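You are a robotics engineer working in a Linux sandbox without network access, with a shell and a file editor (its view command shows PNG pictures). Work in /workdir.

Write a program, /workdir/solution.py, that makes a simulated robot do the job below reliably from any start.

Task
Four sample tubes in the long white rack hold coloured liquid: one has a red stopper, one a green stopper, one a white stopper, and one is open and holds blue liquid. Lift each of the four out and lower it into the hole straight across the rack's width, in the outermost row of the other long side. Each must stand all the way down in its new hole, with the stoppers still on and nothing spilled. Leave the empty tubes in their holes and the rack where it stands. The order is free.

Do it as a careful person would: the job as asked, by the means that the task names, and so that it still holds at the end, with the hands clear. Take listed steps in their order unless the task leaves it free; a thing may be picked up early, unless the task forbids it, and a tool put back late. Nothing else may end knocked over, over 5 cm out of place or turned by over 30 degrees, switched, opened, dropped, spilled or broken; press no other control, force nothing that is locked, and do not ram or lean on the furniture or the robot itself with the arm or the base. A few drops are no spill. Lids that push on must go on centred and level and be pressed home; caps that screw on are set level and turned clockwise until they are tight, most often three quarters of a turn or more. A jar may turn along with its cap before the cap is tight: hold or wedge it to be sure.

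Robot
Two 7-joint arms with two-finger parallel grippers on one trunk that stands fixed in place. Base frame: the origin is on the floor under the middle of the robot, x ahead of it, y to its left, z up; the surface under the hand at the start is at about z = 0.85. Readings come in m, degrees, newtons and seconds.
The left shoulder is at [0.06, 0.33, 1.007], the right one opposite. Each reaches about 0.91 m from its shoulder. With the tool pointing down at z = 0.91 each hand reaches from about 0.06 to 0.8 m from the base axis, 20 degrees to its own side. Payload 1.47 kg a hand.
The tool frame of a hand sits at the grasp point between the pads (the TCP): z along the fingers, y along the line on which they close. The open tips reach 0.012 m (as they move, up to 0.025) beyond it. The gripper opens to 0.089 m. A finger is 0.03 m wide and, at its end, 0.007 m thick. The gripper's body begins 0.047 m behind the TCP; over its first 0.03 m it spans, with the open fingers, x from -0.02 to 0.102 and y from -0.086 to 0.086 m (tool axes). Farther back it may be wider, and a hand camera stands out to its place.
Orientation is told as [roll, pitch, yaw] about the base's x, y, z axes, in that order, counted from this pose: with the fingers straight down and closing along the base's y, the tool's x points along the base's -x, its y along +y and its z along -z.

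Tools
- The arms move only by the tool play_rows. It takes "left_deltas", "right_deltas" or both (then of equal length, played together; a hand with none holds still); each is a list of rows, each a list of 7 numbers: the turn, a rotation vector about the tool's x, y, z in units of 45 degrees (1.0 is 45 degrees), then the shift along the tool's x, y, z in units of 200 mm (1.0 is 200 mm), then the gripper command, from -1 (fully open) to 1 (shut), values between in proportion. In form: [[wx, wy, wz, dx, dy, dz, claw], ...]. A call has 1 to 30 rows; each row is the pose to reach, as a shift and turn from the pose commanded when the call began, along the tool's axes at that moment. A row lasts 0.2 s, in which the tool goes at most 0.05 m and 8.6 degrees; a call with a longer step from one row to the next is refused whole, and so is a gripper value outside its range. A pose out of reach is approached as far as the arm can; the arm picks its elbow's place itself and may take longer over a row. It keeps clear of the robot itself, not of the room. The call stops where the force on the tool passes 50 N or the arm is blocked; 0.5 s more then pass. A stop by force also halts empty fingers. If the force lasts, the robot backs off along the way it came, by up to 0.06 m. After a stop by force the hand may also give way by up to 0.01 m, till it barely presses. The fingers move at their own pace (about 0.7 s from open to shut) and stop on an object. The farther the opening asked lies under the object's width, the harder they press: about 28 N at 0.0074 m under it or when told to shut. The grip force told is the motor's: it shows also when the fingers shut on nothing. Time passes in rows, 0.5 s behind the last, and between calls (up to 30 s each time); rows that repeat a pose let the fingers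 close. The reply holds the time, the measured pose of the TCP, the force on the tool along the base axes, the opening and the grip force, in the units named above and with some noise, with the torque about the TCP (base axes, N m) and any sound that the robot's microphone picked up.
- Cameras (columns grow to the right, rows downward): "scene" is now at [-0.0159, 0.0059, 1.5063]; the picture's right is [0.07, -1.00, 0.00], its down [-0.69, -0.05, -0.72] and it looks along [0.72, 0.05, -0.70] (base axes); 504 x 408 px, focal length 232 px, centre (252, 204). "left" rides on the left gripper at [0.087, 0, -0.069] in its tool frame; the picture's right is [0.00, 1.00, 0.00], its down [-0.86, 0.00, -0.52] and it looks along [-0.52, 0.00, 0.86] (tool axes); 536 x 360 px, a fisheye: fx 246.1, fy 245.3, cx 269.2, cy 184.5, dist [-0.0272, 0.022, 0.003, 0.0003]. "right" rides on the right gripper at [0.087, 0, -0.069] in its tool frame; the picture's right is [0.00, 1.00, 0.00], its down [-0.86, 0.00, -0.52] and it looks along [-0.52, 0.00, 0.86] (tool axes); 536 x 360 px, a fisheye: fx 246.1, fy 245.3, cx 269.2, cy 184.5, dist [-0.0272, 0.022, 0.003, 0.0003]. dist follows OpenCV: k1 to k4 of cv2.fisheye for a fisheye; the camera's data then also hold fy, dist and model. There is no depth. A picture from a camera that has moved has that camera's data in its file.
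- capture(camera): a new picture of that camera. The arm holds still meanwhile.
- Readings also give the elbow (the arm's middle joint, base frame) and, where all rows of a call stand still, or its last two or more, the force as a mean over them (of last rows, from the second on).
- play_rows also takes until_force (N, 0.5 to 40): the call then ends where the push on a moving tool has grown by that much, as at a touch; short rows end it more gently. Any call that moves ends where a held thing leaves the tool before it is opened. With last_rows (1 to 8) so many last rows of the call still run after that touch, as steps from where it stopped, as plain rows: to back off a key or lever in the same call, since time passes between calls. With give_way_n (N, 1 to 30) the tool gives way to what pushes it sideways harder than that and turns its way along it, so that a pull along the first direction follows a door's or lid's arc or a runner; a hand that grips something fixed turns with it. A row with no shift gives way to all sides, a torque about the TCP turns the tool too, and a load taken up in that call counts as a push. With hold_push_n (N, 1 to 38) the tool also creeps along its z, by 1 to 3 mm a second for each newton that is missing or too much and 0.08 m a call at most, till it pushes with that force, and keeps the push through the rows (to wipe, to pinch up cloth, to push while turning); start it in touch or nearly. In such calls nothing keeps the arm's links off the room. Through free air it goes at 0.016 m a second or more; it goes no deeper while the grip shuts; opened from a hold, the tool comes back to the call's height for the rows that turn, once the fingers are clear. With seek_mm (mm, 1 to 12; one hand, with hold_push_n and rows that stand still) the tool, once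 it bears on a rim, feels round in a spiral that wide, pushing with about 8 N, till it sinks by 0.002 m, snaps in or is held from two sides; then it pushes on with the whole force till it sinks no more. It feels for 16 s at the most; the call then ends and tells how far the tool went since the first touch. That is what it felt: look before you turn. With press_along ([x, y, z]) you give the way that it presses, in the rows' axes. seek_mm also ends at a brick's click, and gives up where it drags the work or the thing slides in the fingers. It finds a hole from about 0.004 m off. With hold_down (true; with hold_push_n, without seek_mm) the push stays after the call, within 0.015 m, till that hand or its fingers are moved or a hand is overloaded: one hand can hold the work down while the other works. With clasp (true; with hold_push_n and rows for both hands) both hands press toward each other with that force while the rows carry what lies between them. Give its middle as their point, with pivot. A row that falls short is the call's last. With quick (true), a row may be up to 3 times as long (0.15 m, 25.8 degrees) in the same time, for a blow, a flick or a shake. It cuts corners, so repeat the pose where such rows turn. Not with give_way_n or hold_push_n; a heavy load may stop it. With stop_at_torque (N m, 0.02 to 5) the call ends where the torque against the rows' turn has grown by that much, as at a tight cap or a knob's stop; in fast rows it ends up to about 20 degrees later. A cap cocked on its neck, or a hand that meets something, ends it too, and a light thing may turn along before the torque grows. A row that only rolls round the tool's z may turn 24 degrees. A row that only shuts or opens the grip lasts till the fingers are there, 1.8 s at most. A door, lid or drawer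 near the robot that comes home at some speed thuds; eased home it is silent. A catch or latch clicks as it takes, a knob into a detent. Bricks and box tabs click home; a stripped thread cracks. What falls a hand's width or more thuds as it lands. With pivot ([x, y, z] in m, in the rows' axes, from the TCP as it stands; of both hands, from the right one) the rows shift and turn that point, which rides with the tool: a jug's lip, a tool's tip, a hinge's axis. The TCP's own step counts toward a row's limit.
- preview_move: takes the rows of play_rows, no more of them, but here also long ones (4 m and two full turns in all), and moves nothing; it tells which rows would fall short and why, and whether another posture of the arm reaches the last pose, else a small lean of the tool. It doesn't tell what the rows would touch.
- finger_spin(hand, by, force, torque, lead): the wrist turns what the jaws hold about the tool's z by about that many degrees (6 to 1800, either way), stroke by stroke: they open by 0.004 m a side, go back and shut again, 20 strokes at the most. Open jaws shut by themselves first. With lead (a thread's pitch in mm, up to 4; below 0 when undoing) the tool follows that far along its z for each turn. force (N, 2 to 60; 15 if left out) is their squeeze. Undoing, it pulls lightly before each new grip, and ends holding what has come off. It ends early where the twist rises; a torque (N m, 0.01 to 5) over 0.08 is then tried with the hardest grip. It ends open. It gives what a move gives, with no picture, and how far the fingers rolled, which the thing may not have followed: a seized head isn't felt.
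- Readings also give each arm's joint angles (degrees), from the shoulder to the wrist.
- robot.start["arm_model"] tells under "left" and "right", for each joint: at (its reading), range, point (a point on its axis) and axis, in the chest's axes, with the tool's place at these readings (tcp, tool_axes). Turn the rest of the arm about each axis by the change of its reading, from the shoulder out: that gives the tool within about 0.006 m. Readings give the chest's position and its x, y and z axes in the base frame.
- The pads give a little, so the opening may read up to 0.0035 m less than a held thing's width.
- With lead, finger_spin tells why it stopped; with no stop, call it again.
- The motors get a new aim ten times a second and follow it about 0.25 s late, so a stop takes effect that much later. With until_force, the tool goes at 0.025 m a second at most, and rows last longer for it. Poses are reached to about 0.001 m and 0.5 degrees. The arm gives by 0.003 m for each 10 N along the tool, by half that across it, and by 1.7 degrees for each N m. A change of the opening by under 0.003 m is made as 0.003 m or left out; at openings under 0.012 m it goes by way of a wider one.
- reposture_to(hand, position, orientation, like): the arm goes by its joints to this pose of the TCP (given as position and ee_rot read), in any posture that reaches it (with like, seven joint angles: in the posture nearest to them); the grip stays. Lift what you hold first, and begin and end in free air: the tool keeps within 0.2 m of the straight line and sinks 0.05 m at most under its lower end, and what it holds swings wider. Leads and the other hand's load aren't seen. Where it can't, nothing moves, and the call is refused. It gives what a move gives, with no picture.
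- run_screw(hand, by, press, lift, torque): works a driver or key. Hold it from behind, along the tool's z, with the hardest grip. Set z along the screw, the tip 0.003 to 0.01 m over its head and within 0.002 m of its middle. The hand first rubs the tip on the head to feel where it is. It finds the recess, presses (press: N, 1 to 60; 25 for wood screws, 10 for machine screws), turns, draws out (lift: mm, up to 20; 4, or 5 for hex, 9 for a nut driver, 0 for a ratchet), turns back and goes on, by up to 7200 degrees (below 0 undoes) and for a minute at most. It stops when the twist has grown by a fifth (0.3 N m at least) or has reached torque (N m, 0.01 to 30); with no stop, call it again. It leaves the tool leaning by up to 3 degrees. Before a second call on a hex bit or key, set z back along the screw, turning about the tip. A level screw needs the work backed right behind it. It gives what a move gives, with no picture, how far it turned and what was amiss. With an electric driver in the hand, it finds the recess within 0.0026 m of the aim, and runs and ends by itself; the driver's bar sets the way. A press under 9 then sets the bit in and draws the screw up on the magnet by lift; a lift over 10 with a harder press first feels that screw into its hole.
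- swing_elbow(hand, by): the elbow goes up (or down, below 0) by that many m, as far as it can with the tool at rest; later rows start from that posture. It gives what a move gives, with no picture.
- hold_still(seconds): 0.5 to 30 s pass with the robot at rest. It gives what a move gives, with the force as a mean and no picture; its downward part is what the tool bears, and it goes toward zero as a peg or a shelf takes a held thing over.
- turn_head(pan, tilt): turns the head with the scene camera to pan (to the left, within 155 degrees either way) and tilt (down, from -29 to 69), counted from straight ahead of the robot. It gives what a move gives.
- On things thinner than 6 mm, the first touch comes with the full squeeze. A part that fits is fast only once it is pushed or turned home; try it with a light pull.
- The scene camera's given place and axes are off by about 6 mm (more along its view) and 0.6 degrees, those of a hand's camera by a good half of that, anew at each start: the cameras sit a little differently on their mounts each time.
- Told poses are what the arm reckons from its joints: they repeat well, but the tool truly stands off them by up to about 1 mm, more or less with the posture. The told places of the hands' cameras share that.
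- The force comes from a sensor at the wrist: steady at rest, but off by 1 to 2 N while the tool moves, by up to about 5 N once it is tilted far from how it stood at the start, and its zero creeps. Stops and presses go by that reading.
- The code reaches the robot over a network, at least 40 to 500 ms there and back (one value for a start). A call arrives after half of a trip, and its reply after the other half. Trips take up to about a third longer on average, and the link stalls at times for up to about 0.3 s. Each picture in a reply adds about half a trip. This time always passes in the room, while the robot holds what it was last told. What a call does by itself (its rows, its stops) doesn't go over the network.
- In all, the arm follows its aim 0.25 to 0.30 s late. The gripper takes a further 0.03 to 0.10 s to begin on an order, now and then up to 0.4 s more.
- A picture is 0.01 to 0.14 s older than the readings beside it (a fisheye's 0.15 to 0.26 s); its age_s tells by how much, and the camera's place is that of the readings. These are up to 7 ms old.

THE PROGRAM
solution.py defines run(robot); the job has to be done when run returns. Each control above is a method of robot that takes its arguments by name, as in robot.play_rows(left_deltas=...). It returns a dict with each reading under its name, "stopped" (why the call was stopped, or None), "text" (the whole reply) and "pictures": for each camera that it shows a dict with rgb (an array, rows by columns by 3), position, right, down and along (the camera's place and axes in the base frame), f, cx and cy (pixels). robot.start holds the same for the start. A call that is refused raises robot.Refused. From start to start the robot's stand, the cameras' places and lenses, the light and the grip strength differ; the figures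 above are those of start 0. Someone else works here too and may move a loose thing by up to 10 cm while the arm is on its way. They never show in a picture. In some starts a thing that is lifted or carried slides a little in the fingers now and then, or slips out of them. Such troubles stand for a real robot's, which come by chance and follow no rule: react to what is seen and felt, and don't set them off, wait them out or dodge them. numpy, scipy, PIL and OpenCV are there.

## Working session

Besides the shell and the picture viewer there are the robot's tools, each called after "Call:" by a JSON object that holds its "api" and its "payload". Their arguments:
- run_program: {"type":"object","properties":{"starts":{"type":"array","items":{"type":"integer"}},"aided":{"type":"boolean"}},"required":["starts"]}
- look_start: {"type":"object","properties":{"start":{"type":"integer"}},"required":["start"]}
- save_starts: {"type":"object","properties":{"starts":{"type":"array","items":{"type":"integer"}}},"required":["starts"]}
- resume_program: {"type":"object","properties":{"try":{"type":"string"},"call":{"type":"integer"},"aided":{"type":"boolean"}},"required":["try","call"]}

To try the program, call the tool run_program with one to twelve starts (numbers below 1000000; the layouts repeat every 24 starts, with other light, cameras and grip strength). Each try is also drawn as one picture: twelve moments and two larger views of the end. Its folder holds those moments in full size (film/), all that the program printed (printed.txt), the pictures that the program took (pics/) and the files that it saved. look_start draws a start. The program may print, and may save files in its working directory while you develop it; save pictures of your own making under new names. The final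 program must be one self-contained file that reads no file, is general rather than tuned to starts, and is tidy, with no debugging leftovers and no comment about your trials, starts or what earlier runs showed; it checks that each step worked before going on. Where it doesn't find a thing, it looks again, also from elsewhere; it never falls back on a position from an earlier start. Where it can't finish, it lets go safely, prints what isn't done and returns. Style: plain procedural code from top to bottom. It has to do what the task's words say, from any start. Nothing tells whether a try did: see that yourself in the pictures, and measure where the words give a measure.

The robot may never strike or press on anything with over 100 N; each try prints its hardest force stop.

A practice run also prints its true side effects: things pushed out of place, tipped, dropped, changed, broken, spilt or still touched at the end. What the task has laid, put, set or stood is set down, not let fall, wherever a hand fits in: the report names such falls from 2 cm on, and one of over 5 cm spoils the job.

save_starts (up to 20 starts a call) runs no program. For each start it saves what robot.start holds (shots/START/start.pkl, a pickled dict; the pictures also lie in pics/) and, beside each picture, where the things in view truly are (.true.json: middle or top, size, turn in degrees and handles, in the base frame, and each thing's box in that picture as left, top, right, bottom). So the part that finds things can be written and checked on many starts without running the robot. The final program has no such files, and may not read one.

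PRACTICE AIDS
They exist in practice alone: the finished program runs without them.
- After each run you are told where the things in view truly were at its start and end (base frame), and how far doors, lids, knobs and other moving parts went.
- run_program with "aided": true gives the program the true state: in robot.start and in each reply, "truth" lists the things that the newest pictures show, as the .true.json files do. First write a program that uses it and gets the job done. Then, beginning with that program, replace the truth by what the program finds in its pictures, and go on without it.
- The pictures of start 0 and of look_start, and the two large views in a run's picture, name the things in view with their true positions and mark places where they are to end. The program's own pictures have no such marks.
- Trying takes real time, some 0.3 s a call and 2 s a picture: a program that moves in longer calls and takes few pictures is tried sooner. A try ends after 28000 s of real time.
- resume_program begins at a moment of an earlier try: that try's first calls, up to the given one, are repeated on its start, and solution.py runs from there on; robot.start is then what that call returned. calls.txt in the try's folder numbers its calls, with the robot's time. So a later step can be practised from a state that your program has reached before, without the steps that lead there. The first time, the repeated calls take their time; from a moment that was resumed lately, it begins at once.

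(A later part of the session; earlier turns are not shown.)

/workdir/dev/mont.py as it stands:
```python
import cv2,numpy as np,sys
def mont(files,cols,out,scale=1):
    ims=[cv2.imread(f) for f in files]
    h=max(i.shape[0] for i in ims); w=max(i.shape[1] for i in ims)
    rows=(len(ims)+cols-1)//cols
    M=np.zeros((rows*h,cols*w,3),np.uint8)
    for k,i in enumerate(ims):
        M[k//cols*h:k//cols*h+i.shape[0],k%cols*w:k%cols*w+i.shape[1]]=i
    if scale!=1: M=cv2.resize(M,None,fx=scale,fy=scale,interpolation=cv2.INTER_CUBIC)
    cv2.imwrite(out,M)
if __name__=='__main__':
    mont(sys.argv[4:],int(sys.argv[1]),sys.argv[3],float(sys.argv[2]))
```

Call:
{"api": "run_program", "payload": {"starts": [0,1,2,3,4,5], "aided": true}}

```text
start 0: the program ran to its end; ended at 134 s after 91 calls; force stops 0; side effects: none; picture: runs/006_start0/film.png
truly, at the start (base frame, m): sample tube middle [0.496, -0.057, 0.937], turned -90.0 degrees; white rack front row hole 15 top [0.432, -0.057, 0.887], turned -90.0 degrees; sample tube middle [0.496, -0.011, 0.937], turned -90.0 degrees; white rack front row hole 12 top [0.432, -0.011, 0.887], turned -90.0 degrees; sample tube middle [0.496, 0.035, 0.937], turned -90.0 degrees; white rack front row hole 9 top [0.431, 0.034, 0.887], turned -90.0 degrees; sample tube middle [0.496, 0.081, 0.937], turned -90.0 degrees; white rack front row hole 6 top [0.431, 0.08, 0.887], turned -90.0 degrees; tube stopper middle [0.496, 0.081, 0.989], turned -90.0 degrees; glass test tube middle [0.432, 0.156, 0.937], turned -90.0 degrees; glass test tube middle [0.453, 0.156, 0.937], turned -90.0 degrees; glass test tube middle [0.432, 0.141, 0.937], turned -90.0 degrees; glass test tube middle [0.475, 0.156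, 0.937], turned -90.0 degrees; glass test tube middle [0.432, 0.126, 0.937], turned -90.0 degrees; glass test tube middle [0.497, 0.156, 0.937], turned -90.0 degrees; glass test tube middle [0.497, 0.141, 0.937], turned -90.0 degrees
truly, at the end (base frame, m): sample tube middle [0.431, -0.057, 0.937], turned -115.0 degrees; white rack front row hole 15 top [0.432, -0.057, 0.887], turned -90.0 degrees; sample tube middle [0.432, -0.011, 0.937], turned -90.0 degrees; white rack front row hole 12 top [0.432, -0.011, 0.887], turned -90.0 degrees; sample tube middle [0.432, 0.034, 0.937], turned -90.0 degrees; white rack front row hole 9 top [0.431, 0.034, 0.887], turned -90.0 degrees; sample tube middle [0.432, 0.08, 0.937], turned -90.0 degrees; white rack front row hole 6 top [0.431, 0.08, 0.887], turned -90.0 degrees; tube stopper middle [0.433, 0.08, 0.989], turned -90.0 degrees; tube stopper middle [0.433, 0.035, 0.989], turned -90.0 degrees; tube stopper middle [0.433, -0.011, 0.989], turned -90.0 degrees; glass test tube middle [0.432, 0.126, 0.937], turned -90.0 degrees; glass test tube middle [0.432, 0.141, 0.937], turned -90.0 degrees; glass test tube middle [0.432, 0.156, 0.937], turned -90.0 degrees; glass test tube middle [0.453, 0.156, 0.937], turned -90.0 degrees; glass test tube middle [0.497, 0.126, 0.937], turned -90.0 degrees
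 REL [ -0.4  -0.6 -50.9] tilt 1 
2 grip 82.8 [0.4974, 0.0355, 0.9881] [-0.1, 0.0, 0.0] F [0.11, -0.24, 0.41] w 0.0139 28.2 REL [ -0.4  -0.5 -51.1] tilt 1 
2 up 85.2 [0.497, 0.0355, 1.0176] [-0.1, 0.0, 0.0] F [0.6, -0.3, 0.1] w 0.0139 28.0 REL [ -1.   -0.5 -50.6] tilt 1 
2 up 87.1 [0.4974, 0.0355, 1.0481] [-0.1, 0.0, 0.0] F [-0.1, -0.6, 0.2] w 0.0139 28.0 REL [ -0.4  -0.5 -50.1] tilt 1 
2 up 89.0 [0.4975, 0.0356, 1.073] [-0.1, 0.0, 0.0] F [0.0, -0.5, 0.2] w 0.0139 28.0 REL [ -0.5  -0.6 -51. ] tilt 1 
2 across 92.0 [0.4323, 0.0353, 1.0724] [-0.1, 0.0, 0.0] F [0.3, -0.5, 0.0] w 0.0139 27.2 REL [ -0.3  -0.3 -50.4] tilt 1 
2 in 94.7 [0.4326, 0.0352, 1.0428] [-0.1, 0.0, 0.0] F [-0.1, -0.7, 0.2] w 0.0139 27.8 REL [ -0.6  -0.2 -50.8] tilt 1 
2 in 97.0 [0.4326, 0.0351, 1.0127] [-0.1, 0.0, 0.0] F [0.1, -0.4, 0.3] w 0.0139 28.4 REL [ -0.6  -0.1 -50.7] tilt 1 
2 in 99.3 [0.4328, 0.0346, 0.988] [0.0, 0.0, 0.0] F [-0.3, -0.4, 1.2] w 0.0139 27.8 REL [ -0.8   0.4 -51. ] tilt 1 stopped in row 6 (left hand): the force on the tool changed by as much as was asked; the commanded pose now li
2 open 101.5 [0.4328, 0.0345, 0.988] [0.0, 0.0, 0.0] F [0.11, -0.26, 0.54] w 0.0264 0.1 REL [ -0.8  -0.5 -51. ] tilt 1 
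3 down 109.8 [0.4969, 0.0803, 0.9875] [0.0, 0.0, 0.0] F [-0.2, -0.5, 0.6] w 0.0264 0.1 REL [  0.1   0.7 -50.5] tilt 1 
3 grip 112.2 [0.497, 0.0804, 0.9877] [0.0, 0.0, 0.0] F [-0.15, -0.39, 0.62] w 0.0136 28.0 REL [  0.   -0.4 -50.7] tilt 1 
3 up 114.5 [0.4972, 0.081, 1.018] [0.0, 0.0, 0.0] F [0.1, -0.1, 0.1] w 0.0136 27.3 REL [ -0.2   0.  -50. ] tilt 1 
3 up 116.4 [0.4976, 0.0811, 1.0475] [0.0, 0.0, 0.0] F [-0.1, -0.3, 0.1] w 0.0136 28.0 REL [ -0.6  -0.1 -50.5] tilt 1 
3 up 118.3 [0.4972, 0.0811, 1.0723] [0.0, 0.0, 0.0] F [0.0, 0.0, 0.2] w 0.0136 27.8 REL [ -0.2  -0.1 -50.3] tilt 1 
3 across 121.3 [0.433, 0.0808, 1.0729] [0.0, 0.0, 0.0] F [0.1, -0.3, 0.1] w 0.0136 28.5 REL [ -1.    0.2 -49.9] tilt 1 
3 in 124.1 [0.4326, 0.081, 1.0422] [-0.1, 0.0, 0.0] F [0.0, -0.3, 0.2] w 0.0136 27.7 REL [ -0.6   0.  -50.2] tilt 1 
3 in 126.4 [0.4325, 0.0807, 1.0124] [0.0, 0.0, 0.0] F [-0.2, -0.3, 0.2] w 0.0136 27.6 REL [ -0.5  -0.7 -50.4] tilt 1 
3 in 128.6 [0.4327, 0.0806, 0.9874] [0.0, 0.0, 0.0] F [-0.4, 0.0, 1.7] w 0.0136 28.5 REL [ -0.7  -0.6 -50.4] tilt 1 stopped in row 6 (left hand): the force on the tool changed by as much as was asked; the commanded pose now li
3 open 131.2 [0.4326, 0.0805, 0.9875] [0.0, 0.0, 0.0] F [0.01, -0.12, 0.64] w 0.0264 0.1 REL [ -0.6  -0.5 -50.5] tilt 1

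start 1: the program ran to its end; ended at 103 s after 66 calls; force stops 0; side effects: sample is still touched; sample/cap is still touched; picture: runs/006_start1/film.png
truly, at the start (base frame, m): sample tube middle [0.496, -0.157, 0.937], turned -90.0 degrees; white rack front row hole 15 top [0.432, -0.157, 0.887], turned -90.0 degrees; sample tube middle [0.496, -0.111, 0.937], turned -90.0 degrees; white rack front row hole 12 top [0.432, -0.111, 0.887], turned -90.0 degrees; sample tube middle [0.496, -0.065, 0.937], turned -90.0 degrees; white rack front row hole 9 top [0.431, -0.066, 0.887], turned -90.0 degrees; sample tube middle [0.496, -0.019, 0.937], turned -90.0 degrees; white rack front row hole 6 top [0.431, -0.02, 0.887], turned -90.0 degrees; tube stopper middle [0.496, -0.11, 0.989], turned -90.0 degrees; tube stopper middle [0.496, -0.064, 0.989], turned -90.0 degrees; tube stopper middle [0.496, -0.019, 0.989], turned -90.0 degrees; glass test tube middle [0.432, 0.056, 0.937], turned -90.0 degrees; glass test tube middle [0.432, 0.041, 0.937], turned -90.0 degrees; glass test tube middle [0.453, 0.056, 0.937], turned -90.0 degrees; glass test tube middle [0.432, 0.026, 0.937], turned -90.0 degrees; glass test tube middle [0.475, 0.056, 0.937], turned -90.0 degrees
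truly, at the end (base frame, m): sample tube middle [0.431, -0.157, 0.937], turned -90.0 degrees; white rack front row hole 15 top [0.431, -0.157, 0.887], turned -90.0 degrees; sample tube middle [0.432, -0.111, 0.937], turned -90.0 degrees; white rack front row hole 12 top [0.431, -0.111, 0.887], turned -90.0 degrees; sample tube middle [0.431, -0.065, 0.997], turned -90.0 degrees; white rack front row hole 9 top [0.431, -0.066, 0.887], turned -90.0 degrees; sample tube middle [0.496, -0.019, 0.937], turned -90.0 degrees; white rack front row hole 6 top [0.431, -0.02, 0.887], turned -90.0 degrees; tube stopper middle [0.432, -0.065, 1.049], turned -90.0 degrees; tube stopper middle [0.433, -0.11, 0.989], turned -90.0 degrees; tube stopper middle [0.496, -0.019, 0.989], turned -90.0 degrees; glass test tube middle [0.432, 0.026, 0.937], turned -90.0 degrees; glass test tube middle [0.432, 0.041, 0.937], turned -90.0 degrees; white test tube rack middle [0.464, -0.041, 0.908], turned -90.0 degrees; glass test tube middle [0.497, 0.026, 0.937], turned -90.0 degrees; glass test tube middle [0.432, 0.056, 0.937], turned -90.0 degrees
EL [ -0.1  -0.1 -58. ] tilt 1 stopped in row 6 (right hand): the force on the tool changed by as much as was asked; the commanded pose now l
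0 open 47.0 [0.4312, -0.1569, 0.995] [0.0, -0.1, 0.1] F [0.26, 0.25, 0.14] w 0.026 0.1 REL [ -0.2  -0.1 -58. ] tilt 1 
1 down 55.9 [0.4959, -0.111, 0.9878] [0.0, -0.1, 0.1] F [0.0, 0.0, -0.3] w 0.026 0.0 REL [  0.1   0.  -50.8] tilt 1 
1 grip 58.5 [0.4959, -0.111, 0.9879] [0.0, -0.1, 0.1] F [0.06, -0.04, -0.29] w 0.014 28.4 REL [  0.1   0.  -50.9] tilt 0 
1 up 61.0 [0.4956, -0.1106, 1.0176] [0.0, -0.1, 0.1] F [0.2, 0.2, -0.5] w 0.014 27.7 REL [  0.4  -0.4 -50.6] tilt 0 
1 up 62.9 [0.4959, -0.1112, 1.0479] [0.0, -0.1, 0.1] F [0.1, 0.2, -0.3] w 0.014 27.9 REL [  0.1   0.2 -49.9] tilt 0 
1 up 65.1 [0.4958, -0.1112, 1.0732] [0.0, -0.1, 0.1] F [0.3, 0.1, -0.7] w 0.014 27.7 REL [  0.2   0.2 -50.2] tilt 0 
1 across 68.2 [0.4308, -0.1111, 1.0727] [0.0, -0.1, 0.1] F [0.4, 0.3, -0.4] w 0.014 28.1 REL [  0.2   0.1 -50.7] tilt 0 
1 in 71.2 [0.4314, -0.1114, 1.0425] [0.0, -0.1, 0.1] F [0.3, 0.3, -0.4] w 0.014 28.0 REL [  0.6   0.4 -50.5] tilt 0 
1 in 73.5 [0.4313, -0.1111, 1.0124] [0.0, -0.1, 0.0] F [0.6, 0.3, -0.1] w 0.014 27.9 REL [  0.7   0.1 -50.4] tilt 0 
1 in 75.8 [0.4318, -0.1108, 0.988] [0.0, -0.1, 0.0] F [-0.1, 0.0, 0.5] w 0.014 28.1 REL [  0.2  -0.2 -51. ] tilt 0 stopped in row 6 (right hand): the force on the tool changed by as much as was asked; the commanded pose now l
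1 open 78.2 [0.4318, -0.1107, 0.988] [0.0, -0.1, 0.1] F [-0.05, 0.18, -0.06] w 0.0264 0.1 REL [  0.2  -0.3 -51. ] tilt 1 
2 down 87.3 [0.4963, -0.0651, 0.9876] [-0.1, -0.1, 0.1] F [0.3, 0.4, -0.2] w 0.0264 0.1 REL [ -0.3   0.1 -50.6] tilt 1 
2 grip 89.7 [0.4963, -0.0651, 0.9879] [0.0, -0.1, 0.1] F [0.37, 0.43, -0.24] w 0.0136 28.1 REL [ -0.3   0.1 -50.9] tilt 0 
2 up 92.3 [0.4961, -0.0654, 1.0177] [0.0, -0.1, 0.1] F [0.1, 0.1, -0.5] w 0.0136 27.9 REL [ -0.1   0.4 -49.7] tilt 0 
2 up 94.3 [0.4959, -0.0648, 1.0479] [0.0, -0.1, 0.1] F [0.3, 0.2, -0.9] w 0.0136 27.8 REL [  0.1  -0.2 -49.9] tilt 0 
2 up 96.3 [0.4961, -0.0651, 1.0723] [0.0, -0.1, 0.1] F [0.2, 0.3, -0.6] w 0.0136 27.5 REL [ -0.1   0.1 -50.3] tilt 0 
2 across 99.6 [0.4313, -0.0643, 1.0731] [0.0, -0.1, 0.1] F [0.5, 0.4, -0.5] w 0.0136 28.3 REL [ -0.3   0.3 -50.1] tilt 0 
2 in 102.7 [0.4318, -0.0647, 1.0471] [0.0, -0.1, 0.1] F [0.1, 0.4, 0.1] w 0.0136 28.0 REL [ -0.8  -0.3 -50.1] tilt 0 stopped in row 7 (right hand): the force on the tool changed by as much as was asked; the commanded pose now l

start 2: the program ran to its end; ended at 78 s after 66 calls; force stops 0; side effects: sample is still touched; sample/cap is still touched; picture: runs/006_start2/film.png
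truly, at the start (base frame, m): sample tube middle [0.496, -0.107, 0.937], turned -90.0 degrees; white rack front row hole 15 top [0.432, -0.107, 0.887], turned -90.0 degrees; sample tube middle [0.496, -0.061, 0.937], turned -90.0 degrees; white rack front row hole 12 top [0.432, -0.061, 0.887], turned -90.0 degrees; sample tube middle [0.496, -0.015, 0.937], turned -90.0 degrees; white rack front row hole 9 top [0.431, -0.016, 0.887], turned -90.0 degrees; sample tube middle [0.496, 0.031, 0.937], turned -90.0 degrees; white rack front row hole 6 top [0.431, 0.03, 0.887], turned -90.0 degrees; tube stopper middle [0.496, 0.031, 0.989], turned -90.0 degrees; glass test tube middle [0.432, 0.106, 0.937], turned -90.0 degrees; glass test tube middle [0.432, 0.091, 0.937], turned -90.0 degrees; glass test tube middle [0.432, 0.076, 0.937], turned -90.0 degrees; glass test tube middle [0.453, 0.106, 0.937], turned -90.0 degrees; tube stopper middle [0.496, -0.014, 0.989], turned -90.0 degrees; glass test tube middle [0.475, 0.106, 0.937], turned -90.0 degrees; glass test tube middle [0.497, 0.106, 0.937], turned -90.0 degrees
truly, at the end (base frame, m): sample tube middle [0.431, -0.107, 0.937], turned -89.0 degrees; white rack front row hole 15 top [0.432, -0.107, 0.887], turned -90.0 degrees; sample tube middle [0.432, -0.061, 0.937], turned -90.0 degrees; white rack front row hole 12 top [0.431, -0.061, 0.887], turned -90.0 degrees; sample tube middle [0.432, -0.015, 0.997], turned -90.0 degrees; white rack front row hole 9 top [0.431, -0.016, 0.887], turned -90.0 degrees; sample tube middle [0.496, 0.031, 0.937], turned -90.0 degrees; white rack front row hole 6 top [0.431, 0.03, 0.887], turned -90.0 degrees; tube stopper middle [0.432, -0.015, 1.049], turned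 -90.0 degrees; tube stopper middle [0.433, -0.061, 0.989], turned -90.0 degrees; tube stopper middle [0.496, 0.031, 0.989], turned -90.0 degrees; glass test tube middle [0.432, 0.076, 0.937], turned -90.0 degrees; glass test tube middle [0.432, 0.091, 0.937], turned -90.0 degrees; white test tube rack middle [0.464, 0.009, 0.908], turned -90.0 degrees; glass test tube middle [0.497, 0.076, 0.937], turned -90.0 degrees; glass test tube middle [0.432, 0.106, 0.937], turned -90.0 degrees
] w 0.0124 27.7 REL [  0.    0.  -58.3] tilt 1 stopped in row 6 (right hand): the force on the tool changed by as much as was asked; the commanded pose now l
0 open 35.9 [0.431, -0.1069, 0.9953] [0.1, 0.1, 0.1] F [0.07, 0.18, 0.16] w 0.026 0.1 REL [  0.   -0.1 -58.3] tilt 1 
1 down 42.5 [0.4955, -0.0609, 0.9878] [0.1, 0.1, 0.1] F [-0.2, -0.1, -0.1] w 0.026 0.0 REL [  0.5  -0.1 -50.8] tilt 1 
1 grip 44.1 [0.4955, -0.061, 0.988] [0.1, 0.1, 0.1] F [-0.14, 0.04, -0.12] w 0.014 27.7 REL [  0.5   0.  -51. ] tilt 0 
1 up 45.9 [0.4954, -0.0608, 1.0177] [0.1, 0.1, 0.1] F [-0.1, 0.1, -0.1] w 0.014 27.8 REL [  0.6  -0.2 -50.7] tilt 0 
1 up 47.5 [0.4957, -0.0606, 1.0474] [0.1, 0.1, 0.1] F [0.0, 0.2, -0.2] w 0.014 28.1 REL [  0.3  -0.4 -50.4] tilt 0 
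1 up 49.2 [0.4956, -0.0611, 1.0725] [0.1, 0.1, 0.1] F [-0.1, 0.3, -0.3] w 0.014 28.3 REL [  0.4   0.1 -50.5] tilt 0 
1 across 51.6 [0.431, -0.0612, 1.0724] [0.1, 0.1, 0.1] F [0.1, 0.3, -0.3] w 0.014 27.7 REL [  0.    0.2 -50.4] tilt 0 
1 in 53.8 [0.4313, -0.061, 1.0425] [0.1, 0.1, 0.1] F [0.0, 0.2, -0.1] w 0.014 27.9 REL [  0.7   0.  -50.5] tilt 0 
1 in 55.9 [0.4313, -0.0611, 1.0132] [0.1, 0.1, 0.1] F [-0.2, 0.0, -0.2] w 0.014 28.0 REL [  0.7   0.1 -50.2] tilt 0 
1 in 58.2 [0.4317, -0.0607, 0.9879] [0.1, 0.1, 0.1] F [-0.4, 0.0, 0.6] w 0.014 27.7 REL [  0.3  -0.3 -50.9] tilt 0 stopped in row 6 (right hand): the force on the tool changed by as much as was asked; the commanded pose now l
1 open 59.8 [0.4317, -0.0607, 0.9879] [0.1, 0.1, 0.1] F [-0.12, 0.04, 0.04] w 0.0264 0.0 REL [  0.3  -0.3 -50.9] tilt 1 
2 down 66.6 [0.4966, -0.0152, 0.9882] [0.1, 0.1, 0.1] F [-0.2, 0.1, -0.1] w 0.0264 0.0 REL [ -0.6   0.2 -51.2] tilt 1 
2 grip 68.4 [0.4966, -0.0151, 0.9885] [0.1, 0.1, 0.1] F [-0.16, 0.06, 0.08] w 0.014 27.9 REL [ -0.6   0.1 -51.5] tilt 0 
2 up 70.2 [0.4962, -0.0152, 1.018] [0.1, 0.1, 0.1] F [-0.1, -0.2, -0.1] w 0.014 27.7 REL [ -0.2   0.2 -51. ] tilt 0 
2 up 71.8 [0.4963, -0.0149, 1.0482] [0.1, 0.1, 0.1] F [0.0, 0.4, -0.3] w 0.014 28.2 REL [ -0.3  -0.1 -51.2] tilt 0 
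2 up 73.4 [0.4959, -0.015, 1.0728] [0.1, 0.1, 0.1] F [-0.2, 0.4, -0.2] w 0.014 27.9 REL [ -0.9   0.  -50.8] tilt 0 
2 across 75.9 [0.4317, -0.0147, 1.0731] [0.1, 0.1, 0.1] F [-0.3, 0.1, -0.3] w 0.014 27.3 REL [ -0.7  -0.3 -51.1] tilt 0 
2 in 78.2 [0.4325, -0.0151, 1.0481] [0.1, 0.1, 0.1] F [-0.2, -0.1, 0.6] w 0.014 28.0 REL [ -0.5   0.1 -51.1] tilt 0 stopped in row 7 (right hand): the force on the tool changed by as much as was asked; the commanded pose now l

start 3: the program ran to its end; ended at 147 s after 91 calls; force stops 0; side effects: none; picture: runs/006_start3/film.png
truly, at the start (base frame, m): sample tube middle [0.496, -0.057, 0.937], turned -90.0 degrees; white rack front row hole 15 top [0.432, -0.057, 0.887], turned -90.0 degrees; sample tube middle [0.496, -0.011, 0.937], turned -90.0 degrees; white rack front row hole 12 top [0.432, -0.011, 0.887], turned -90.0 degrees; sample tube middle [0.496, 0.035, 0.937], turned -90.0 degrees; white rack front row hole 9 top [0.431, 0.034, 0.887], turned -90.0 degrees; sample tube middle [0.496, 0.081, 0.937], turned -90.0 degrees; white rack front row hole 6 top [0.431, 0.08, 0.887], turned -90.0 degrees; tube stopper middle [0.496, 0.081, 0.989], turned -90.0 degrees; glass test tube middle [0.432, 0.156, 0.937], turned -90.0 degrees; glass test tube middle [0.432, 0.141, 0.937], turned -90.0 degrees; glass test tube middle [0.432, 0.126, 0.937], turned -90.0 degrees; tube stopper middle [0.496, -0.01, 0.989], turned -90.0 degrees; glass test tube middle [0.453, 0.156, 0.937], turned -90.0 degrees; tube stopper middle [0.496, 0.036, 0.989], turned -90.0 degrees; glass test tube middle [0.475, 0.156, 0.937], turned -90.0 degrees
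truly, at the end (base frame, m): sample tube middle [0.431, -0.057, 0.937], turned -90.0 degrees; white rack front row hole 15 top [0.432, -0.057, 0.887], turned -90.0 degrees; sample tube middle [0.432, -0.012, 0.937], turned -90.0 degrees; white rack front row hole 12 top [0.432, -0.011, 0.887], turned -90.0 degrees; sample tube middle [0.432, 0.034, 0.937], turned -90.0 degrees; white rack front row hole 9 top [0.431, 0.034, 0.887], turned -90.0 degrees; sample tube middle [0.432, 0.08, 0.937], turned -90.0 degrees; white rack front row hole 6 top [0.431, 0.08, 0.887], turned -90.0 degrees; tube stopper middle [0.432, 0.08, 0.989], turned -90.0 degrees; tube stopper middle [0.433, 0.035, 0.989], turned -90.0 degrees; tube stopper middle [0.433, -0.012, 0.989], turned -90.0 degrees; glass test tube middle [0.432, 0.126, 0.937], turned -90.0 degrees; glass test tube middle [0.432, 0.141, 0.937], turned -90.0 degrees; glass test tube middle [0.432, 0.156, 0.937], turned -90.0 degrees; glass test tube middle [0.453, 0.156, 0.937], turned -90.0 degrees; glass test tube middle [0.497, 0.126, 0.937], turned -90.0 degrees
w 0.0264 0.0 REL [ -0.8   0.1 -50.6] tilt 1 
2 grip 91.0 [0.4967, 0.0349, 0.9877] [-0.1, 0.0, 0.0] F [-0.04, 0.05, 0.16] w 0.014 28.0 REL [ -0.7   0.1 -50.7] tilt 0 
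2 up 93.7 [0.4966, 0.0351, 1.0178] [-0.1, 0.0, 0.0] F [0.0, 0.2, -0.2] w 0.014 28.0 REL [ -0.6  -0.1 -49.8] tilt 0 
2 up 95.7 [0.4966, 0.0348, 1.0478] [-0.1, 0.0, 0.0] F [-0.2, 0.3, 0.0] w 0.014 28.1 REL [ -0.6  -0.8 -50.8] tilt 0 
2 up 97.7 [0.4964, 0.035, 1.073] [-0.1, 0.0, 0.0] F [0.1, 0.1, -0.1] w 0.014 28.1 REL [ -0.4   0.  -50. ] tilt 0 
2 across 100.9 [0.4317, 0.035, 1.0723] [-0.1, 0.0, 0.0] F [0.1, 0.0, -0.2] w 0.014 27.3 REL [ -0.7   0.  -50.3] tilt 0 
2 in 104.0 [0.432, 0.0346, 1.0427] [-0.1, 0.0, 0.0] F [0.0, 0.2, 0.0] w 0.014 27.9 REL [  0.    0.4 -50.7] tilt 0 
2 in 106.4 [0.4321, 0.0346, 1.0127] [-0.1, 0.0, 0.0] F [-0.2, 0.1, 0.2] w 0.014 27.8 REL [ -0.1  -0.6 -50.7] tilt 0 
2 in 108.8 [0.4327, 0.0345, 0.9877] [0.0, 0.0, 0.0] F [-0.2, 0.6, 0.8] w 0.014 27.8 REL [ -0.7  -0.5 -50.7] tilt 0 stopped in row 6 (left hand): the force on the tool changed by as much as was asked; the commanded pose now li
2 open 111.3 [0.4327, 0.0345, 0.9877] [0.0, 0.0, 0.0] F [-0.09, 0.39, 0.12] w 0.0264 0.1 REL [ -0.7  -0.5 -50.7] tilt 0 
3 down 120.7 [0.4972, 0.0808, 0.9875] [0.0, 0.1, 0.0] F [-0.2, 0.1, 0.4] w 0.0264 0.1 REL [ -1.2   0.2 -50.5] tilt 1 
3 grip 123.6 [0.4972, 0.0808, 0.9877] [-0.1, 0.0, 0.0] F [-0.08, 0.27, 0.3] w 0.014 28.0 REL [ -1.2   0.2 -50.7] tilt 0 
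3 up 126.3 [0.4976, 0.0809, 1.0178] [0.0, 0.0, 0.0] F [-0.1, 0.2, -0.3] w 0.014 27.9 REL [ -1.6  -0.9 -49.8] tilt 0 
3 up 128.3 [0.4977, 0.0807, 1.0477] [-0.1, 0.0, 0.0] F [-0.2, 0.6, 0.0] w 0.014 27.9 REL [ -1.7   0.3 -49.7] tilt 0 
3 up 130.3 [0.4973, 0.0812, 1.0726] [-0.1, 0.0, 0.0] F [-0.1, 0.2, -0.2] w 0.014 28.0 REL [ -1.3  -0.2 -50.6] tilt 0 
3 across 133.6 [0.4326, 0.0807, 1.0728] [-0.1, 0.0, 0.0] F [0.0, 0.2, 0.1] w 0.014 27.9 REL [ -1.6   0.3 -50.8] tilt 0 
3 in 136.7 [0.4326, 0.0804, 1.0428] [0.0, 0.1, 0.0] F [-0.3, 0.4, 0.1] w 0.014 28.0 REL [ -1.6  -0.4 -50.8] tilt 0 
3 in 139.0 [0.4328, 0.0804, 1.0124] [0.0, 0.0, 0.0] F [-0.1, 0.4, 0.0] w 0.014 28.1 REL [ -0.8  -0.4 -50.4] tilt 0 
3 in 141.4 [0.433, 0.0803, 0.9877] [0.0, 0.1, 0.0] F [-0.3, 0.5, 0.9] w 0.014 28.1 REL [ -1.   -0.3 -50.7] tilt 0 stopped in row 6 (left hand): the force on the tool changed by as much as was asked; the commanded pose now li
3 open 143.9 [0.4331, 0.0803, 0.9878] [0.0, 0.1, 0.0] F [-0.25, 0.33, 0.45] w 0.0264 0.0 REL [ -1.1  -0.3 -50.8] tilt 0

start 4: the program ran to its end; ended at 104 s after 86 calls; force stops 0; side effects: sample is still touched; sample/cap is still touched; picture: runs/006_start4/film.png
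truly, at the start (base frame, m): sample tube middle [0.496, -0.157, 0.937], turned -90.0 degrees; white rack front row hole 15 top [0.432, -0.157, 0.887], turned -90.0 degrees; sample tube middle [0.496, -0.111, 0.937], turned -90.0 degrees; white rack front row hole 12 top [0.432, -0.111, 0.887], turned -90.0 degrees; sample tube middle [0.496, -0.065, 0.937], turned -90.0 degrees; white rack front row hole 9 top [0.431, -0.066, 0.887], turned -90.0 degrees; sample tube middle [0.496, -0.019, 0.937], turned -90.0 degrees; white rack front row hole 6 top [0.431, -0.02, 0.887], turned -90.0 degrees; tube stopper middle [0.496, -0.11, 0.989], turned -90.0 degrees; tube stopper middle [0.496, -0.019, 0.989], turned -90.0 degrees; glass test tube middle [0.432, 0.056, 0.937], turned -90.0 degrees; glass test tube middle [0.432, 0.041, 0.937], turned -90.0 degrees; glass test tube middle [0.453, 0.056, 0.937], turned -90.0 degrees; glass test tube middle [0.432, 0.026, 0.937], turned -90.0 degrees; tube stopper middle [0.496, -0.064, 0.989], turned -90.0 degrees; glass test tube middle [0.475, 0.056, 0.937], turned -90.0 degrees
truly, at the end (base frame, m): sample tube middle [0.431, -0.157, 0.937], turned -89.0 degrees; white rack front row hole 15 top [0.432, -0.157, 0.887], turned -90.0 degrees; sample tube middle [0.432, -0.111, 0.937], turned -90.0 degrees; white rack front row hole 12 top [0.431, -0.111, 0.887], turned -90.0 degrees; sample tube middle [0.432, -0.065, 0.937], turned -90.0 degrees; white rack front row hole 9 top [0.431, -0.066, 0.887], turned -90.0 degrees; sample tube middle [0.432, -0.019, 0.997], turned -90.0 degrees; white rack front row hole 6 top [0.431, -0.02, 0.887], turned -90.0 degrees; tube stopper middle [0.432, -0.019, 1.049], turned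 -90.0 degrees; tube stopper middle [0.433, -0.065, 0.989], turned -90.0 degrees; tube stopper middle [0.433, -0.111, 0.989], turned -90.0 degrees; glass test tube middle [0.432, 0.026, 0.937], turned -90.0 degrees; glass test tube middle [0.432, 0.041, 0.937], turned -90.0 degrees; glass test tube middle [0.432, 0.056, 0.937], turned -90.0 degrees; glass test tube middle [0.453, 0.056, 0.937], turned -90.0 degrees; glass test tube middle [0.497, 0.026, 0.937], turned -90.0 degrees
0 REL [  0.3  -0.6 -50.5] tilt 0 stopped in row 6 (right hand): the force on the tool changed by as much as was asked; the commanded pose now l
1 open 60.8 [0.4317, -0.1104, 0.9876] [0.0, 0.0, 0.1] F [-0.32, 0.3, -0.09] w 0.0264 0.0 REL [  0.3  -0.6 -50.6] tilt 0 
2 down 67.8 [0.496, -0.064, 0.9878] [0.0, 0.0, 0.1] F [-0.1, 0.2, 0.0] w 0.0264 0.2 REL [  0.   -1.  -50.8] tilt 1 
2 grip 69.4 [0.496, -0.0643, 0.9881] [0.0, 0.0, 0.1] F [-0.14, -0.27, 0.04] w 0.0139 22.9 REL [  0.   -0.7 -51.1] tilt 0 
2 up 71.3 [0.4957, -0.0644, 1.0182] [0.0, 0.0, 0.1] F [0.2, 0.3, -0.3] w 0.0139 23.1 REL [  0.3  -0.6 -50.2] tilt 0 
2 up 73.0 [0.4959, -0.065, 1.048] [0.0, 0.0, 0.1] F [-0.3, 0.3, -0.6] w 0.0139 23.1 REL [  0.1   0.  -50. ] tilt 0 
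2 up 74.6 [0.4956, -0.064, 1.0728] [0.0, 0.0, 0.1] F [-0.1, 0.2, -0.2] w 0.0139 22.9 REL [  0.4  -1.  -50.8] tilt 0 
2 across 77.1 [0.4312, -0.0646, 1.0726] [0.0, 0.0, 0.1] F [0.1, 0.1, -0.5] w 0.0139 22.4 REL [  0.8  -0.4 -50.6] tilt 0 
2 in 79.3 [0.4315, -0.0642, 1.0429] [0.0, 0.0, 0.1] F [-0.2, 0.3, -0.1] w 0.0139 23.0 REL [  0.5  -0.8 -50.9] tilt 0 
2 in 81.4 [0.4313, -0.0644, 1.0128] [0.0, 0.0, 0.1] F [0.1, 0.0, -0.4] w 0.0139 22.7 REL [ -0.3  -0.6 -50.8] tilt 0 
2 in 83.4 [0.4318, -0.0646, 0.9882] [0.0, 0.0, 0.1] F [-0.3, -0.1, 0.5] w 0.0139 23.3 REL [  0.2  -0.4 -51.2] tilt 0 stopped in row 6 (right hand): the force on the tool changed by as much as was asked; the commanded pose now l
2 open 85.1 [0.4318, -0.0646, 0.9882] [0.0, 0.0, 0.1] F [-0.17, -0.02, -0.09] w 0.0264 0.1 REL [  0.2  -0.4 -51.2] tilt 1 
3 down 92.0 [0.496, -0.0186, 0.9873] [0.0, 0.0, 0.1] F [-0.1, 0.3, 0.0] w 0.0264 0.0 REL [  0.   -0.4 -50.3] tilt 1 
3 grip 93.7 [0.496, -0.0186, 0.9875] [0.0, 0.0, 0.1] F [-0.13, -0.04, -0.15] w 0.0137 22.9 REL [  0.   -0.4 -50.5] tilt 0 
3 up 95.5 [0.4964, -0.0186, 1.0183] [0.0, 0.0, 0.1] F [0.2, 0.5, -0.8] w 0.0137 22.4 REL [ -0.4  -0.4 -50.3] tilt 0 
3 up 97.2 [0.4963, -0.0186, 1.0474] [0.0, 0.0, 0.1] F [0.3, 0.4, -0.2] w 0.0137 22.7 REL [ -0.3  -0.4 -50.4] tilt 0 
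3 up 98.9 [0.4961, -0.0183, 1.0723] [0.0, 0.0, 0.1] F [0.0, 0.3, -0.4] w 0.0137 22.9 REL [ -0.1  -0.7 -50.3] tilt 0 
3 across 101.3 [0.4313, -0.0189, 1.0724] [0.0, 0.0, 0.1] F [-0.1, 0.2, -0.3] w 0.0137 23.0 REL [ -0.3  -0.1 -50.4] tilt 0 
3 in 103.7 [0.432, -0.0188, 1.0471] [0.0, 0.1, 0.1] F [0.0, 0.1, 0.0] w 0.0137 22.6 REL [  0.   -0.2 -50.1] tilt 0 stopped in row 7 (right hand): the force on the tool changed by as much as was asked; the commanded pose now l

start 5: the program ran to its end; ended at 127 s after 86 calls; force stops 0; side effects: sample is still touched; sample/cap is still touched; picture: runs/006_start5/film.png
truly, at the start (base frame, m): sample tube middle [0.496, -0.107, 0.937], turned -90.0 degrees; white rack front row hole 15 top [0.432, -0.107, 0.887], turned -90.0 degrees; sample tube middle [0.496, -0.061, 0.937], turned -90.0 degrees; white rack front row hole 12 top [0.432, -0.061, 0.887], turned -90.0 degrees; sample tube middle [0.496, -0.015, 0.937], turned -90.0 degrees; white rack front row hole 9 top [0.431, -0.016, 0.887], turned -90.0 degrees; sample tube middle [0.496, 0.031, 0.937], turned -90.0 degrees; white rack front row hole 6 top [0.431, 0.03, 0.887], turned -90.0 degrees; glass test tube middle [0.432, 0.106, 0.937], turned -90.0 degrees; glass test tube middle [0.432, 0.091, 0.937], turned -90.0 degrees; glass test tube middle [0.453, 0.106, 0.937], turned -90.0 degrees; glass test tube middle [0.432, 0.076, 0.937], turned -90.0 degrees; glass test tube middle [0.475, 0.106, 0.937], turned -90.0 degrees; tube stopper middle [0.496, 0.031, 0.989], turned -90.0 degrees; glass test tube middle [0.497, 0.106, 0.937], turned -90.0 degrees; glass test tube middle [0.497, 0.091, 0.937], turned -90.0 degrees
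truly, at the end (base frame, m): sample tube middle [0.431, -0.107, 0.937], turned -89.0 degrees; white rack front row hole 15 top [0.432, -0.107, 0.887], turned -90.0 degrees; sample tube middle [0.432, -0.061, 0.937], turned -90.0 degrees; white rack front row hole 12 top [0.432, -0.061, 0.887], turned -90.0 degrees; sample tube middle [0.432, -0.015, 0.937], turned -90.0 degrees; white rack front row hole 9 top [0.431, -0.015, 0.887], turned -90.0 degrees; sample tube middle [0.432, 0.031, 0.997], turned -90.0 degrees; white rack front row hole 6 top [0.431, 0.03, 0.887], turned -90.0 degrees; tube stopper middle [0.432, 0.032, 1.049], turned -90.0 degrees; tube stopper middle [0.433, -0.015, 0.989], turned -90.0 degrees; tube stopper middle [0.433, -0.061, 0.989], turned -90.0 degrees; glass test tube middle [0.432, 0.076, 0.937], turned -90.0 degrees; glass test tube middle [0.432, 0.091, 0.937], turned -90.0 degrees; glass test tube middle [0.432, 0.107, 0.937], turned -90.0 degrees; glass test tube middle [0.453, 0.106, 0.937], turned -90.0 degrees; glass test tube middle [0.497, 0.076, 0.937], turned -90.0 degrees
 -0.1 -50.7] tilt 0 stopped in row 6 (right hand): the force on the tool changed by as much as was asked; the commanded pose now l
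1 open 73.3 [0.4315, -0.0609, 0.9877] [-0.1, 0.1, 0.0] F [0.12, 0.13, 0.1] w 0.0264 0.0 REL [  0.5  -0.1 -50.7] tilt 1 
2 down 81.9 [0.496, -0.0143, 0.9875] [-0.1, 0.1, 0.0] F [0.0, -0.2, 0.2] w 0.0264 0.1 REL [  0.   -0.7 -50.5] tilt 1 
2 grip 84.4 [0.4961, -0.0148, 0.9877] [-0.1, 0.0, 0.0] F [0.2, -0.49, 0.05] w 0.0139 28.1 REL [ -0.1  -0.2 -50.7] tilt 0 
2 up 86.8 [0.4955, -0.0148, 1.0178] [-0.1, 0.0, 0.0] F [0.2, 0.1, -0.4] w 0.0139 27.9 REL [  0.5  -0.2 -49.8] tilt 0 
2 up 88.7 [0.4965, -0.0148, 1.0478] [-0.1, 0.1, 0.0] F [0.0, 0.0, -0.3] w 0.0139 27.9 REL [  0.5  -0.2 -49.8] tilt 0 
2 up 90.6 [0.4959, -0.0148, 1.0726] [-0.1, 0.1, 0.0] F [-0.1, 0.0, -0.3] w 0.0139 27.5 REL [  0.1  -0.2 -50.6] tilt 0 
2 across 93.6 [0.4318, -0.0147, 1.0727] [-0.1, 0.0, 0.0] F [0.1, -0.1, -0.1] w 0.0139 28.3 REL [  0.2  -0.3 -50.7] tilt 0 
2 in 96.4 [0.4317, -0.0149, 1.0432] [-0.1, 0.0, 0.0] F [0.2, -0.2, -0.2] w 0.0139 27.8 REL [  0.3  -0.1 -50.2] tilt 0 
2 in 98.7 [0.4313, -0.015, 1.0125] [-0.1, 0.1, 0.0] F [0.1, 0.0, -0.2] w 0.0139 28.0 REL [  0.7   0.  -50.5] tilt 0 
2 in 101.0 [0.4319, -0.0152, 0.9877] [-0.1, 0.1, 0.0] F [-0.1, -0.3, 0.6] w 0.0139 28.2 REL [  0.1   0.2 -50.7] tilt 0 stopped in row 6 (right hand): the force on the tool changed by as much as was asked; the commanded pose now l
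2 open 103.2 [0.432, -0.0152, 0.9877] [-0.1, 0.1, 0.0] F [0.01, -0.16, 0.13] w 0.0264 0.1 REL [  0.    0.2 -50.7] tilt 0 
3 down 111.7 [0.4962, 0.0314, 0.9877] [-0.1, 0.1, 0.0] F [0.0, 0.1, 0.1] w 0.0264 0.0 REL [ -0.2  -0.4 -50.7] tilt 1 
3 grip 114.0 [0.4964, 0.031, 0.9879] [-0.1, 0.1, 0.0] F [-0.04, -0.45, 0.13] w 0.0139 27.9 REL [ -0.4   0.  -50.9] tilt 0 
3 up 116.4 [0.4965, 0.0307, 1.017] [-0.1, 0.1, 0.0] F [0.0, 0.0, 0.1] w 0.0139 28.5 REL [ -0.5   0.3 -50. ] tilt 0 
3 up 118.3 [0.4961, 0.031, 1.0471] [-0.1, 0.1, 0.0] F [0.2, 0.1, -0.2] w 0.0139 27.7 REL [ -0.1   0.  -50.1] tilt 0 
3 up 120.2 [0.4962, 0.0314, 1.0727] [-0.1, 0.0, 0.0] F [0.1, 0.1, -0.1] w 0.0139 27.9 REL [ -0.2  -0.4 -50.7] tilt 0 
3 across 123.3 [0.4321, 0.0311, 1.0728] [-0.1, 0.1, 0.0] F [0.1, 0.1, -0.1] w 0.0139 28.3 REL [ -0.1  -0.1 -50.8] tilt 0 
3 in 126.2 [0.4321, 0.0312, 1.0474] [-0.1, 0.1, 0.0] F [-0.1, -0.3, 0.5] w 0.0139 28.1 REL [ -0.1  -0.2 -50.4] tilt 0 stopped in row 7 (right hand): the force on the tool changed by as much as was asked; the commanded pose now l
```

```bash
cd /workdir; for s in 0 1 2 3 4 5; do echo start $s; grep -E "REACH" runs/006_start$s/printed.txt; grep -E "^[0-3] (grip|up|across|in)" runs/006_start$s/printed.txt | sed -E 's/^([0-3]) ([a-z]+) .* w ([0-9.]+) .*REL \[(.*)\] tilt ([0-9]+).*/\1 \2 \3 \4 t\5/' | awk '{printf "%s%s:%s,%s,%s ", $1,substr($2,1,1),$4,$6,$7} END{print ""}'; done; grep -E "^0 " runs/006_start0/printed.txt | cut -c1-150
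python3 dev/mont.py 4 0.9 view/a.png $(ls runs/006_start1/pics/*right.png | head -12)
```

```text
start 0
0g:0.4,-58.,t1 0u:-0.3,-57.3,t1 0u:0.2,-58.,t1 0u:0.2,-57.3,t1 0a:-0.2,-57.2,t1 0i:-0.3,-57.2,t1 0i:-0.2,-57.,t1 0i:-0.4,-57.8,t1 1g:0.1,-51.,t0 1u:0.3,-50.8,t0 1u:1.2,-50.5,t0 1u:0.4,-50.9,t0 1a:0.8,-50.5,t0 1i:0.6,-50.7,t0 1i:1.1,-50.7,t0 1i:0.2,-50.8,t0 2g:-0.4,-51.1,t1 2u:-1.,-50.6,t1 2u:-0.4,-50.1,t1 2u:-0.5,-51.,t1 2a:-0.3,-50.4,t1 2i:-0.6,-50.8,t1 2i:-0.6,-50.7,t1 2i:-0.8,-51.,t1 3g:0.,-50.7,t1 3u:-0.2,-50.,t1 3u:-0.6,-50.5,t1 3u:-0.2,-50.3,t1 3a:-1.,-49.9,t1 3i:-0.6,-50.2,t1 3i:-0.5,-50.4,t1 3i:-0.7,-50.4,t1 
start 1
0g:-0.2,-57.9,t1 0u:-0.1,-57.4,t1 0u:0.,-57.6,t1 0u:-0.1,-57.1,t1 0a:-1.,-57.7,t1 0i:-0.2,-57.2,t1 0i:-0.2,-57.9,t1 0i:-0.1,-58.,t1 1g:0.1,-50.9,t0 1u:0.4,-50.6,t0 1u:0.1,-49.9,t0 1u:0.2,-50.2,t0 1a:0.2,-50.7,t0 1i:0.6,-50.5,t0 1i:0.7,-50.4,t0 1i:0.2,-51.,t0 2g:-0.3,-50.9,t0 2u:-0.1,-49.7,t0 2u:0.1,-49.9,t0 2u:-0.1,-50.3,t0 2a:-0.3,-50.1,t0 2i:-0.8,-50.1,t0 
start 2
0g:-0.1,-58.2,t1 0u:0.1,-57.3,t1 0u:-0.7,-57.8,t1 0u:-0.7,-57.5,t1 0a:0.2,-58.2,t1 0i:-0.1,-57.8,t1 0i:-0.3,-57.7,t1 0i:0.,-58.3,t1 1g:0.5,-51.,t0 1u:0.6,-50.7,t0 1u:0.3,-50.4,t0 1u:0.4,-50.5,t0 1a:0.,-50.4,t0 1i:0.7,-50.5,t0 1i:0.7,-50.2,t0 1i:0.3,-50.9,t0 2g:-0.6,-51.5,t0 2u:-0.2,-51.,t0 2u:-0.3,-51.2,t0 2u:-0.9,-50.8,t0 2a:-0.7,-51.1,t0 2i:-0.5,-51.1,t0 
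start 3
0g:0.3,-58.2,t1 0u:-0.2,-58.,t1 0u:0.,-57.7,t1 0u:0.3,-57.8,t1 0a:-0.4,-57.9,t1 0i:0.5,-58.1,t1 0i:0.7,-57.8,t1 0i:0.7,-58.2,t1 1g:0.,-51.,t0 1u:-0.1,-50.7,t0 1u:0.3,-50.4,t0 1u:-0.2,-50.7,t0 1a:0.4,-50.8,t0 1i:0.6,-50.4,t0 1i:0.3,-50.7,t0 1i:-0.1,-50.9,t0 2g:-0.7,-50.7,t0 2u:-0.6,-49.8,t0 2u:-0.6,-50.8,t0 2u:-0.4,-50.,t0 2a:-0.7,-50.3,t0 2i:0.,-50.7,t0 2i:-0.1,-50.7,t0 2i:-0.7,-50.7,t0 3g:-1.2,-50.7,t0 3u:-1.6,-49.8,t0 3u:-1.7,-49.7,t0 3u:-1.3,-50.6,t0 3a:-1.6,-50.8,t0 3i:-1.6,-50.8,t0 3i:-0.8,-50.4,t0 3i:-1.,-50.7,t0 
start 4
0g:-0.2,-58.1,t1 0u:-0.1,-58.2,t1 0u:-0.2,-57.7,t1 0u:0.1,-58.1,t1 0a:-0.1,-57.9,t1 0i:-0.6,-58.3,t1 0i:-0.4,-57.6,t1 0i:-0.7,-58.2,t0 1g:0.3,-50.8,t0 1u:-0.1,-50.,t0 1u:0.2,-50.4,t0 1u:-0.1,-50.5,t0 1a:0.5,-50.8,t0 1i:0.5,-50.3,t0 1i:0.9,-50.,t0 1i:0.3,-50.5,t0 2g:0.,-51.1,t0 2u:0.3,-50.2,t0 2u:0.1,-50.,t0 2u:0.4,-50.8,t0 2a:0.8,-50.6,t0 2i:0.5,-50.9,t0 2i:-0.3,-50.8,t0 2i:0.2,-51.2,t0 3g:0.,-50.5,t0 3u:-0.4,-50.3,t0 3u:-0.3,-50.4,t0 3u:-0.1,-50.3,t0 3a:-0.3,-50.4,t0 3i:0.,-50.1,t0 
start 5
0g:0.,-58.,t1 0u:0.2,-57.1,t1 0u:0.3,-57.9,t1 0u:0.2,-57.8,t1 0a:-0.3,-57.7,t1 0i:-0.3,-57.3,t1 0i:-0.4,-57.1,t1 0i:-0.6,-57.8,t1 1g:0.2,-51.,t0 1u:0.2,-50.2,t0 1u:0.1,-49.8,t0 1u:0.3,-49.9,t0 1a:0.8,-50.7,t0 1i:0.4,-50.2,t0 1i:0.9,-50.9,t0 1i:0.6,-50.7,t0 2g:-0.1,-50.7,t0 2u:0.5,-49.8,t0 2u:0.5,-49.8,t0 2u:0.1,-50.6,t0 2a:0.2,-50.7,t0 2i:0.3,-50.2,t0 2i:0.7,-50.5,t0 2i:0.1,-50.7,t0 3g:-0.4,-50.9,t0 3u:-0.5,-50.,t0 3u:-0.1,-50.1,t0 3u:-0.2,-50.7,t0 3a:-0.1,-50.8,t0 3i:-0.1,-50.4,t0 
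0 down 22.3 [0.4955, -0.0563, 0.9949] [0.0, 0.0, 0.0] F [-0.1, -0.3, 0.2] w 0.0255 0.1 REL [  0.5  -0.7 -57.9] tilt 1 
0 grip 24.4 [0.4956, -0.0562, 0.995] [-0.1, 0.0, 0.0] F [-0.13, -0.22, 0.33] w 0.0125 27.9 REL [  0.4  -0.8 -58. ] tilt 1 
0 up 26.8 [0.4953, -0.0567, 1.0253] [-0.1, 0.0, 0.0] F [-0.1, 0.0, 0.2] w 0.0125 27.7 REL [ -0.3  -0.3 -57.3] tilt 1 
0 up 28.7 [0.4958, -0.0565, 1.055] [-0.1, 0.0, 0.0] F [-0.2, -0.3, 0.0] w 0.0125 27.3 REL [  0.2  -0.5 -58. ] tilt 1 
0 up 30.6 [0.4958, -0.0567, 1.0803] [-0.1, 0.0, 0.0] F [-0.1, -0.1, 0.0] w 0.0125 28.0 REL [  0.2  -0.3 -57.3] tilt 1 
0 across 33.5 [0.4312, -0.0566, 1.0802] [-0.1, 0.0, 0.0] F [-0.1, -0.3, 0.0] w 0.0119 27.9 REL [ -0.2  -0.4 -57.2] tilt 1 
0 in 36.3 [0.4313, -0.0574, 1.0502] [-0.1, 0.0, 0.0] F [-0.1, -0.1, 0.3] w 0.0119 27.3 REL [ -0.3   0.4 -57.2] tilt 1 
0 in 38.6 [0.4312, -0.0568, 1.02] [-0.1, 0.0, 0.0] F [-0.3, -0.1, 0.1] w 0.0119 27.8 REL [ -0.2  -0.2 -57. ] tilt 1 
0 in 40.8 [0.4314, -0.057, 0.9948] [-0.1, -0.1, 0.0] F [0.3, -0.1, 0.4] w 0.0119 27.6 REL [ -0.4   0.  -57.8] tilt 1 stopped in row 6 (left hand): the
0 open 43.0 [0.4313, -0.0569, 0.9949] [-0.1, -0.1, 0.0] F [0.0, -0.04, 0.18] w 0.0261 0.0 REL [ -0.3  -0.1 -57.9] tilt 1 
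```

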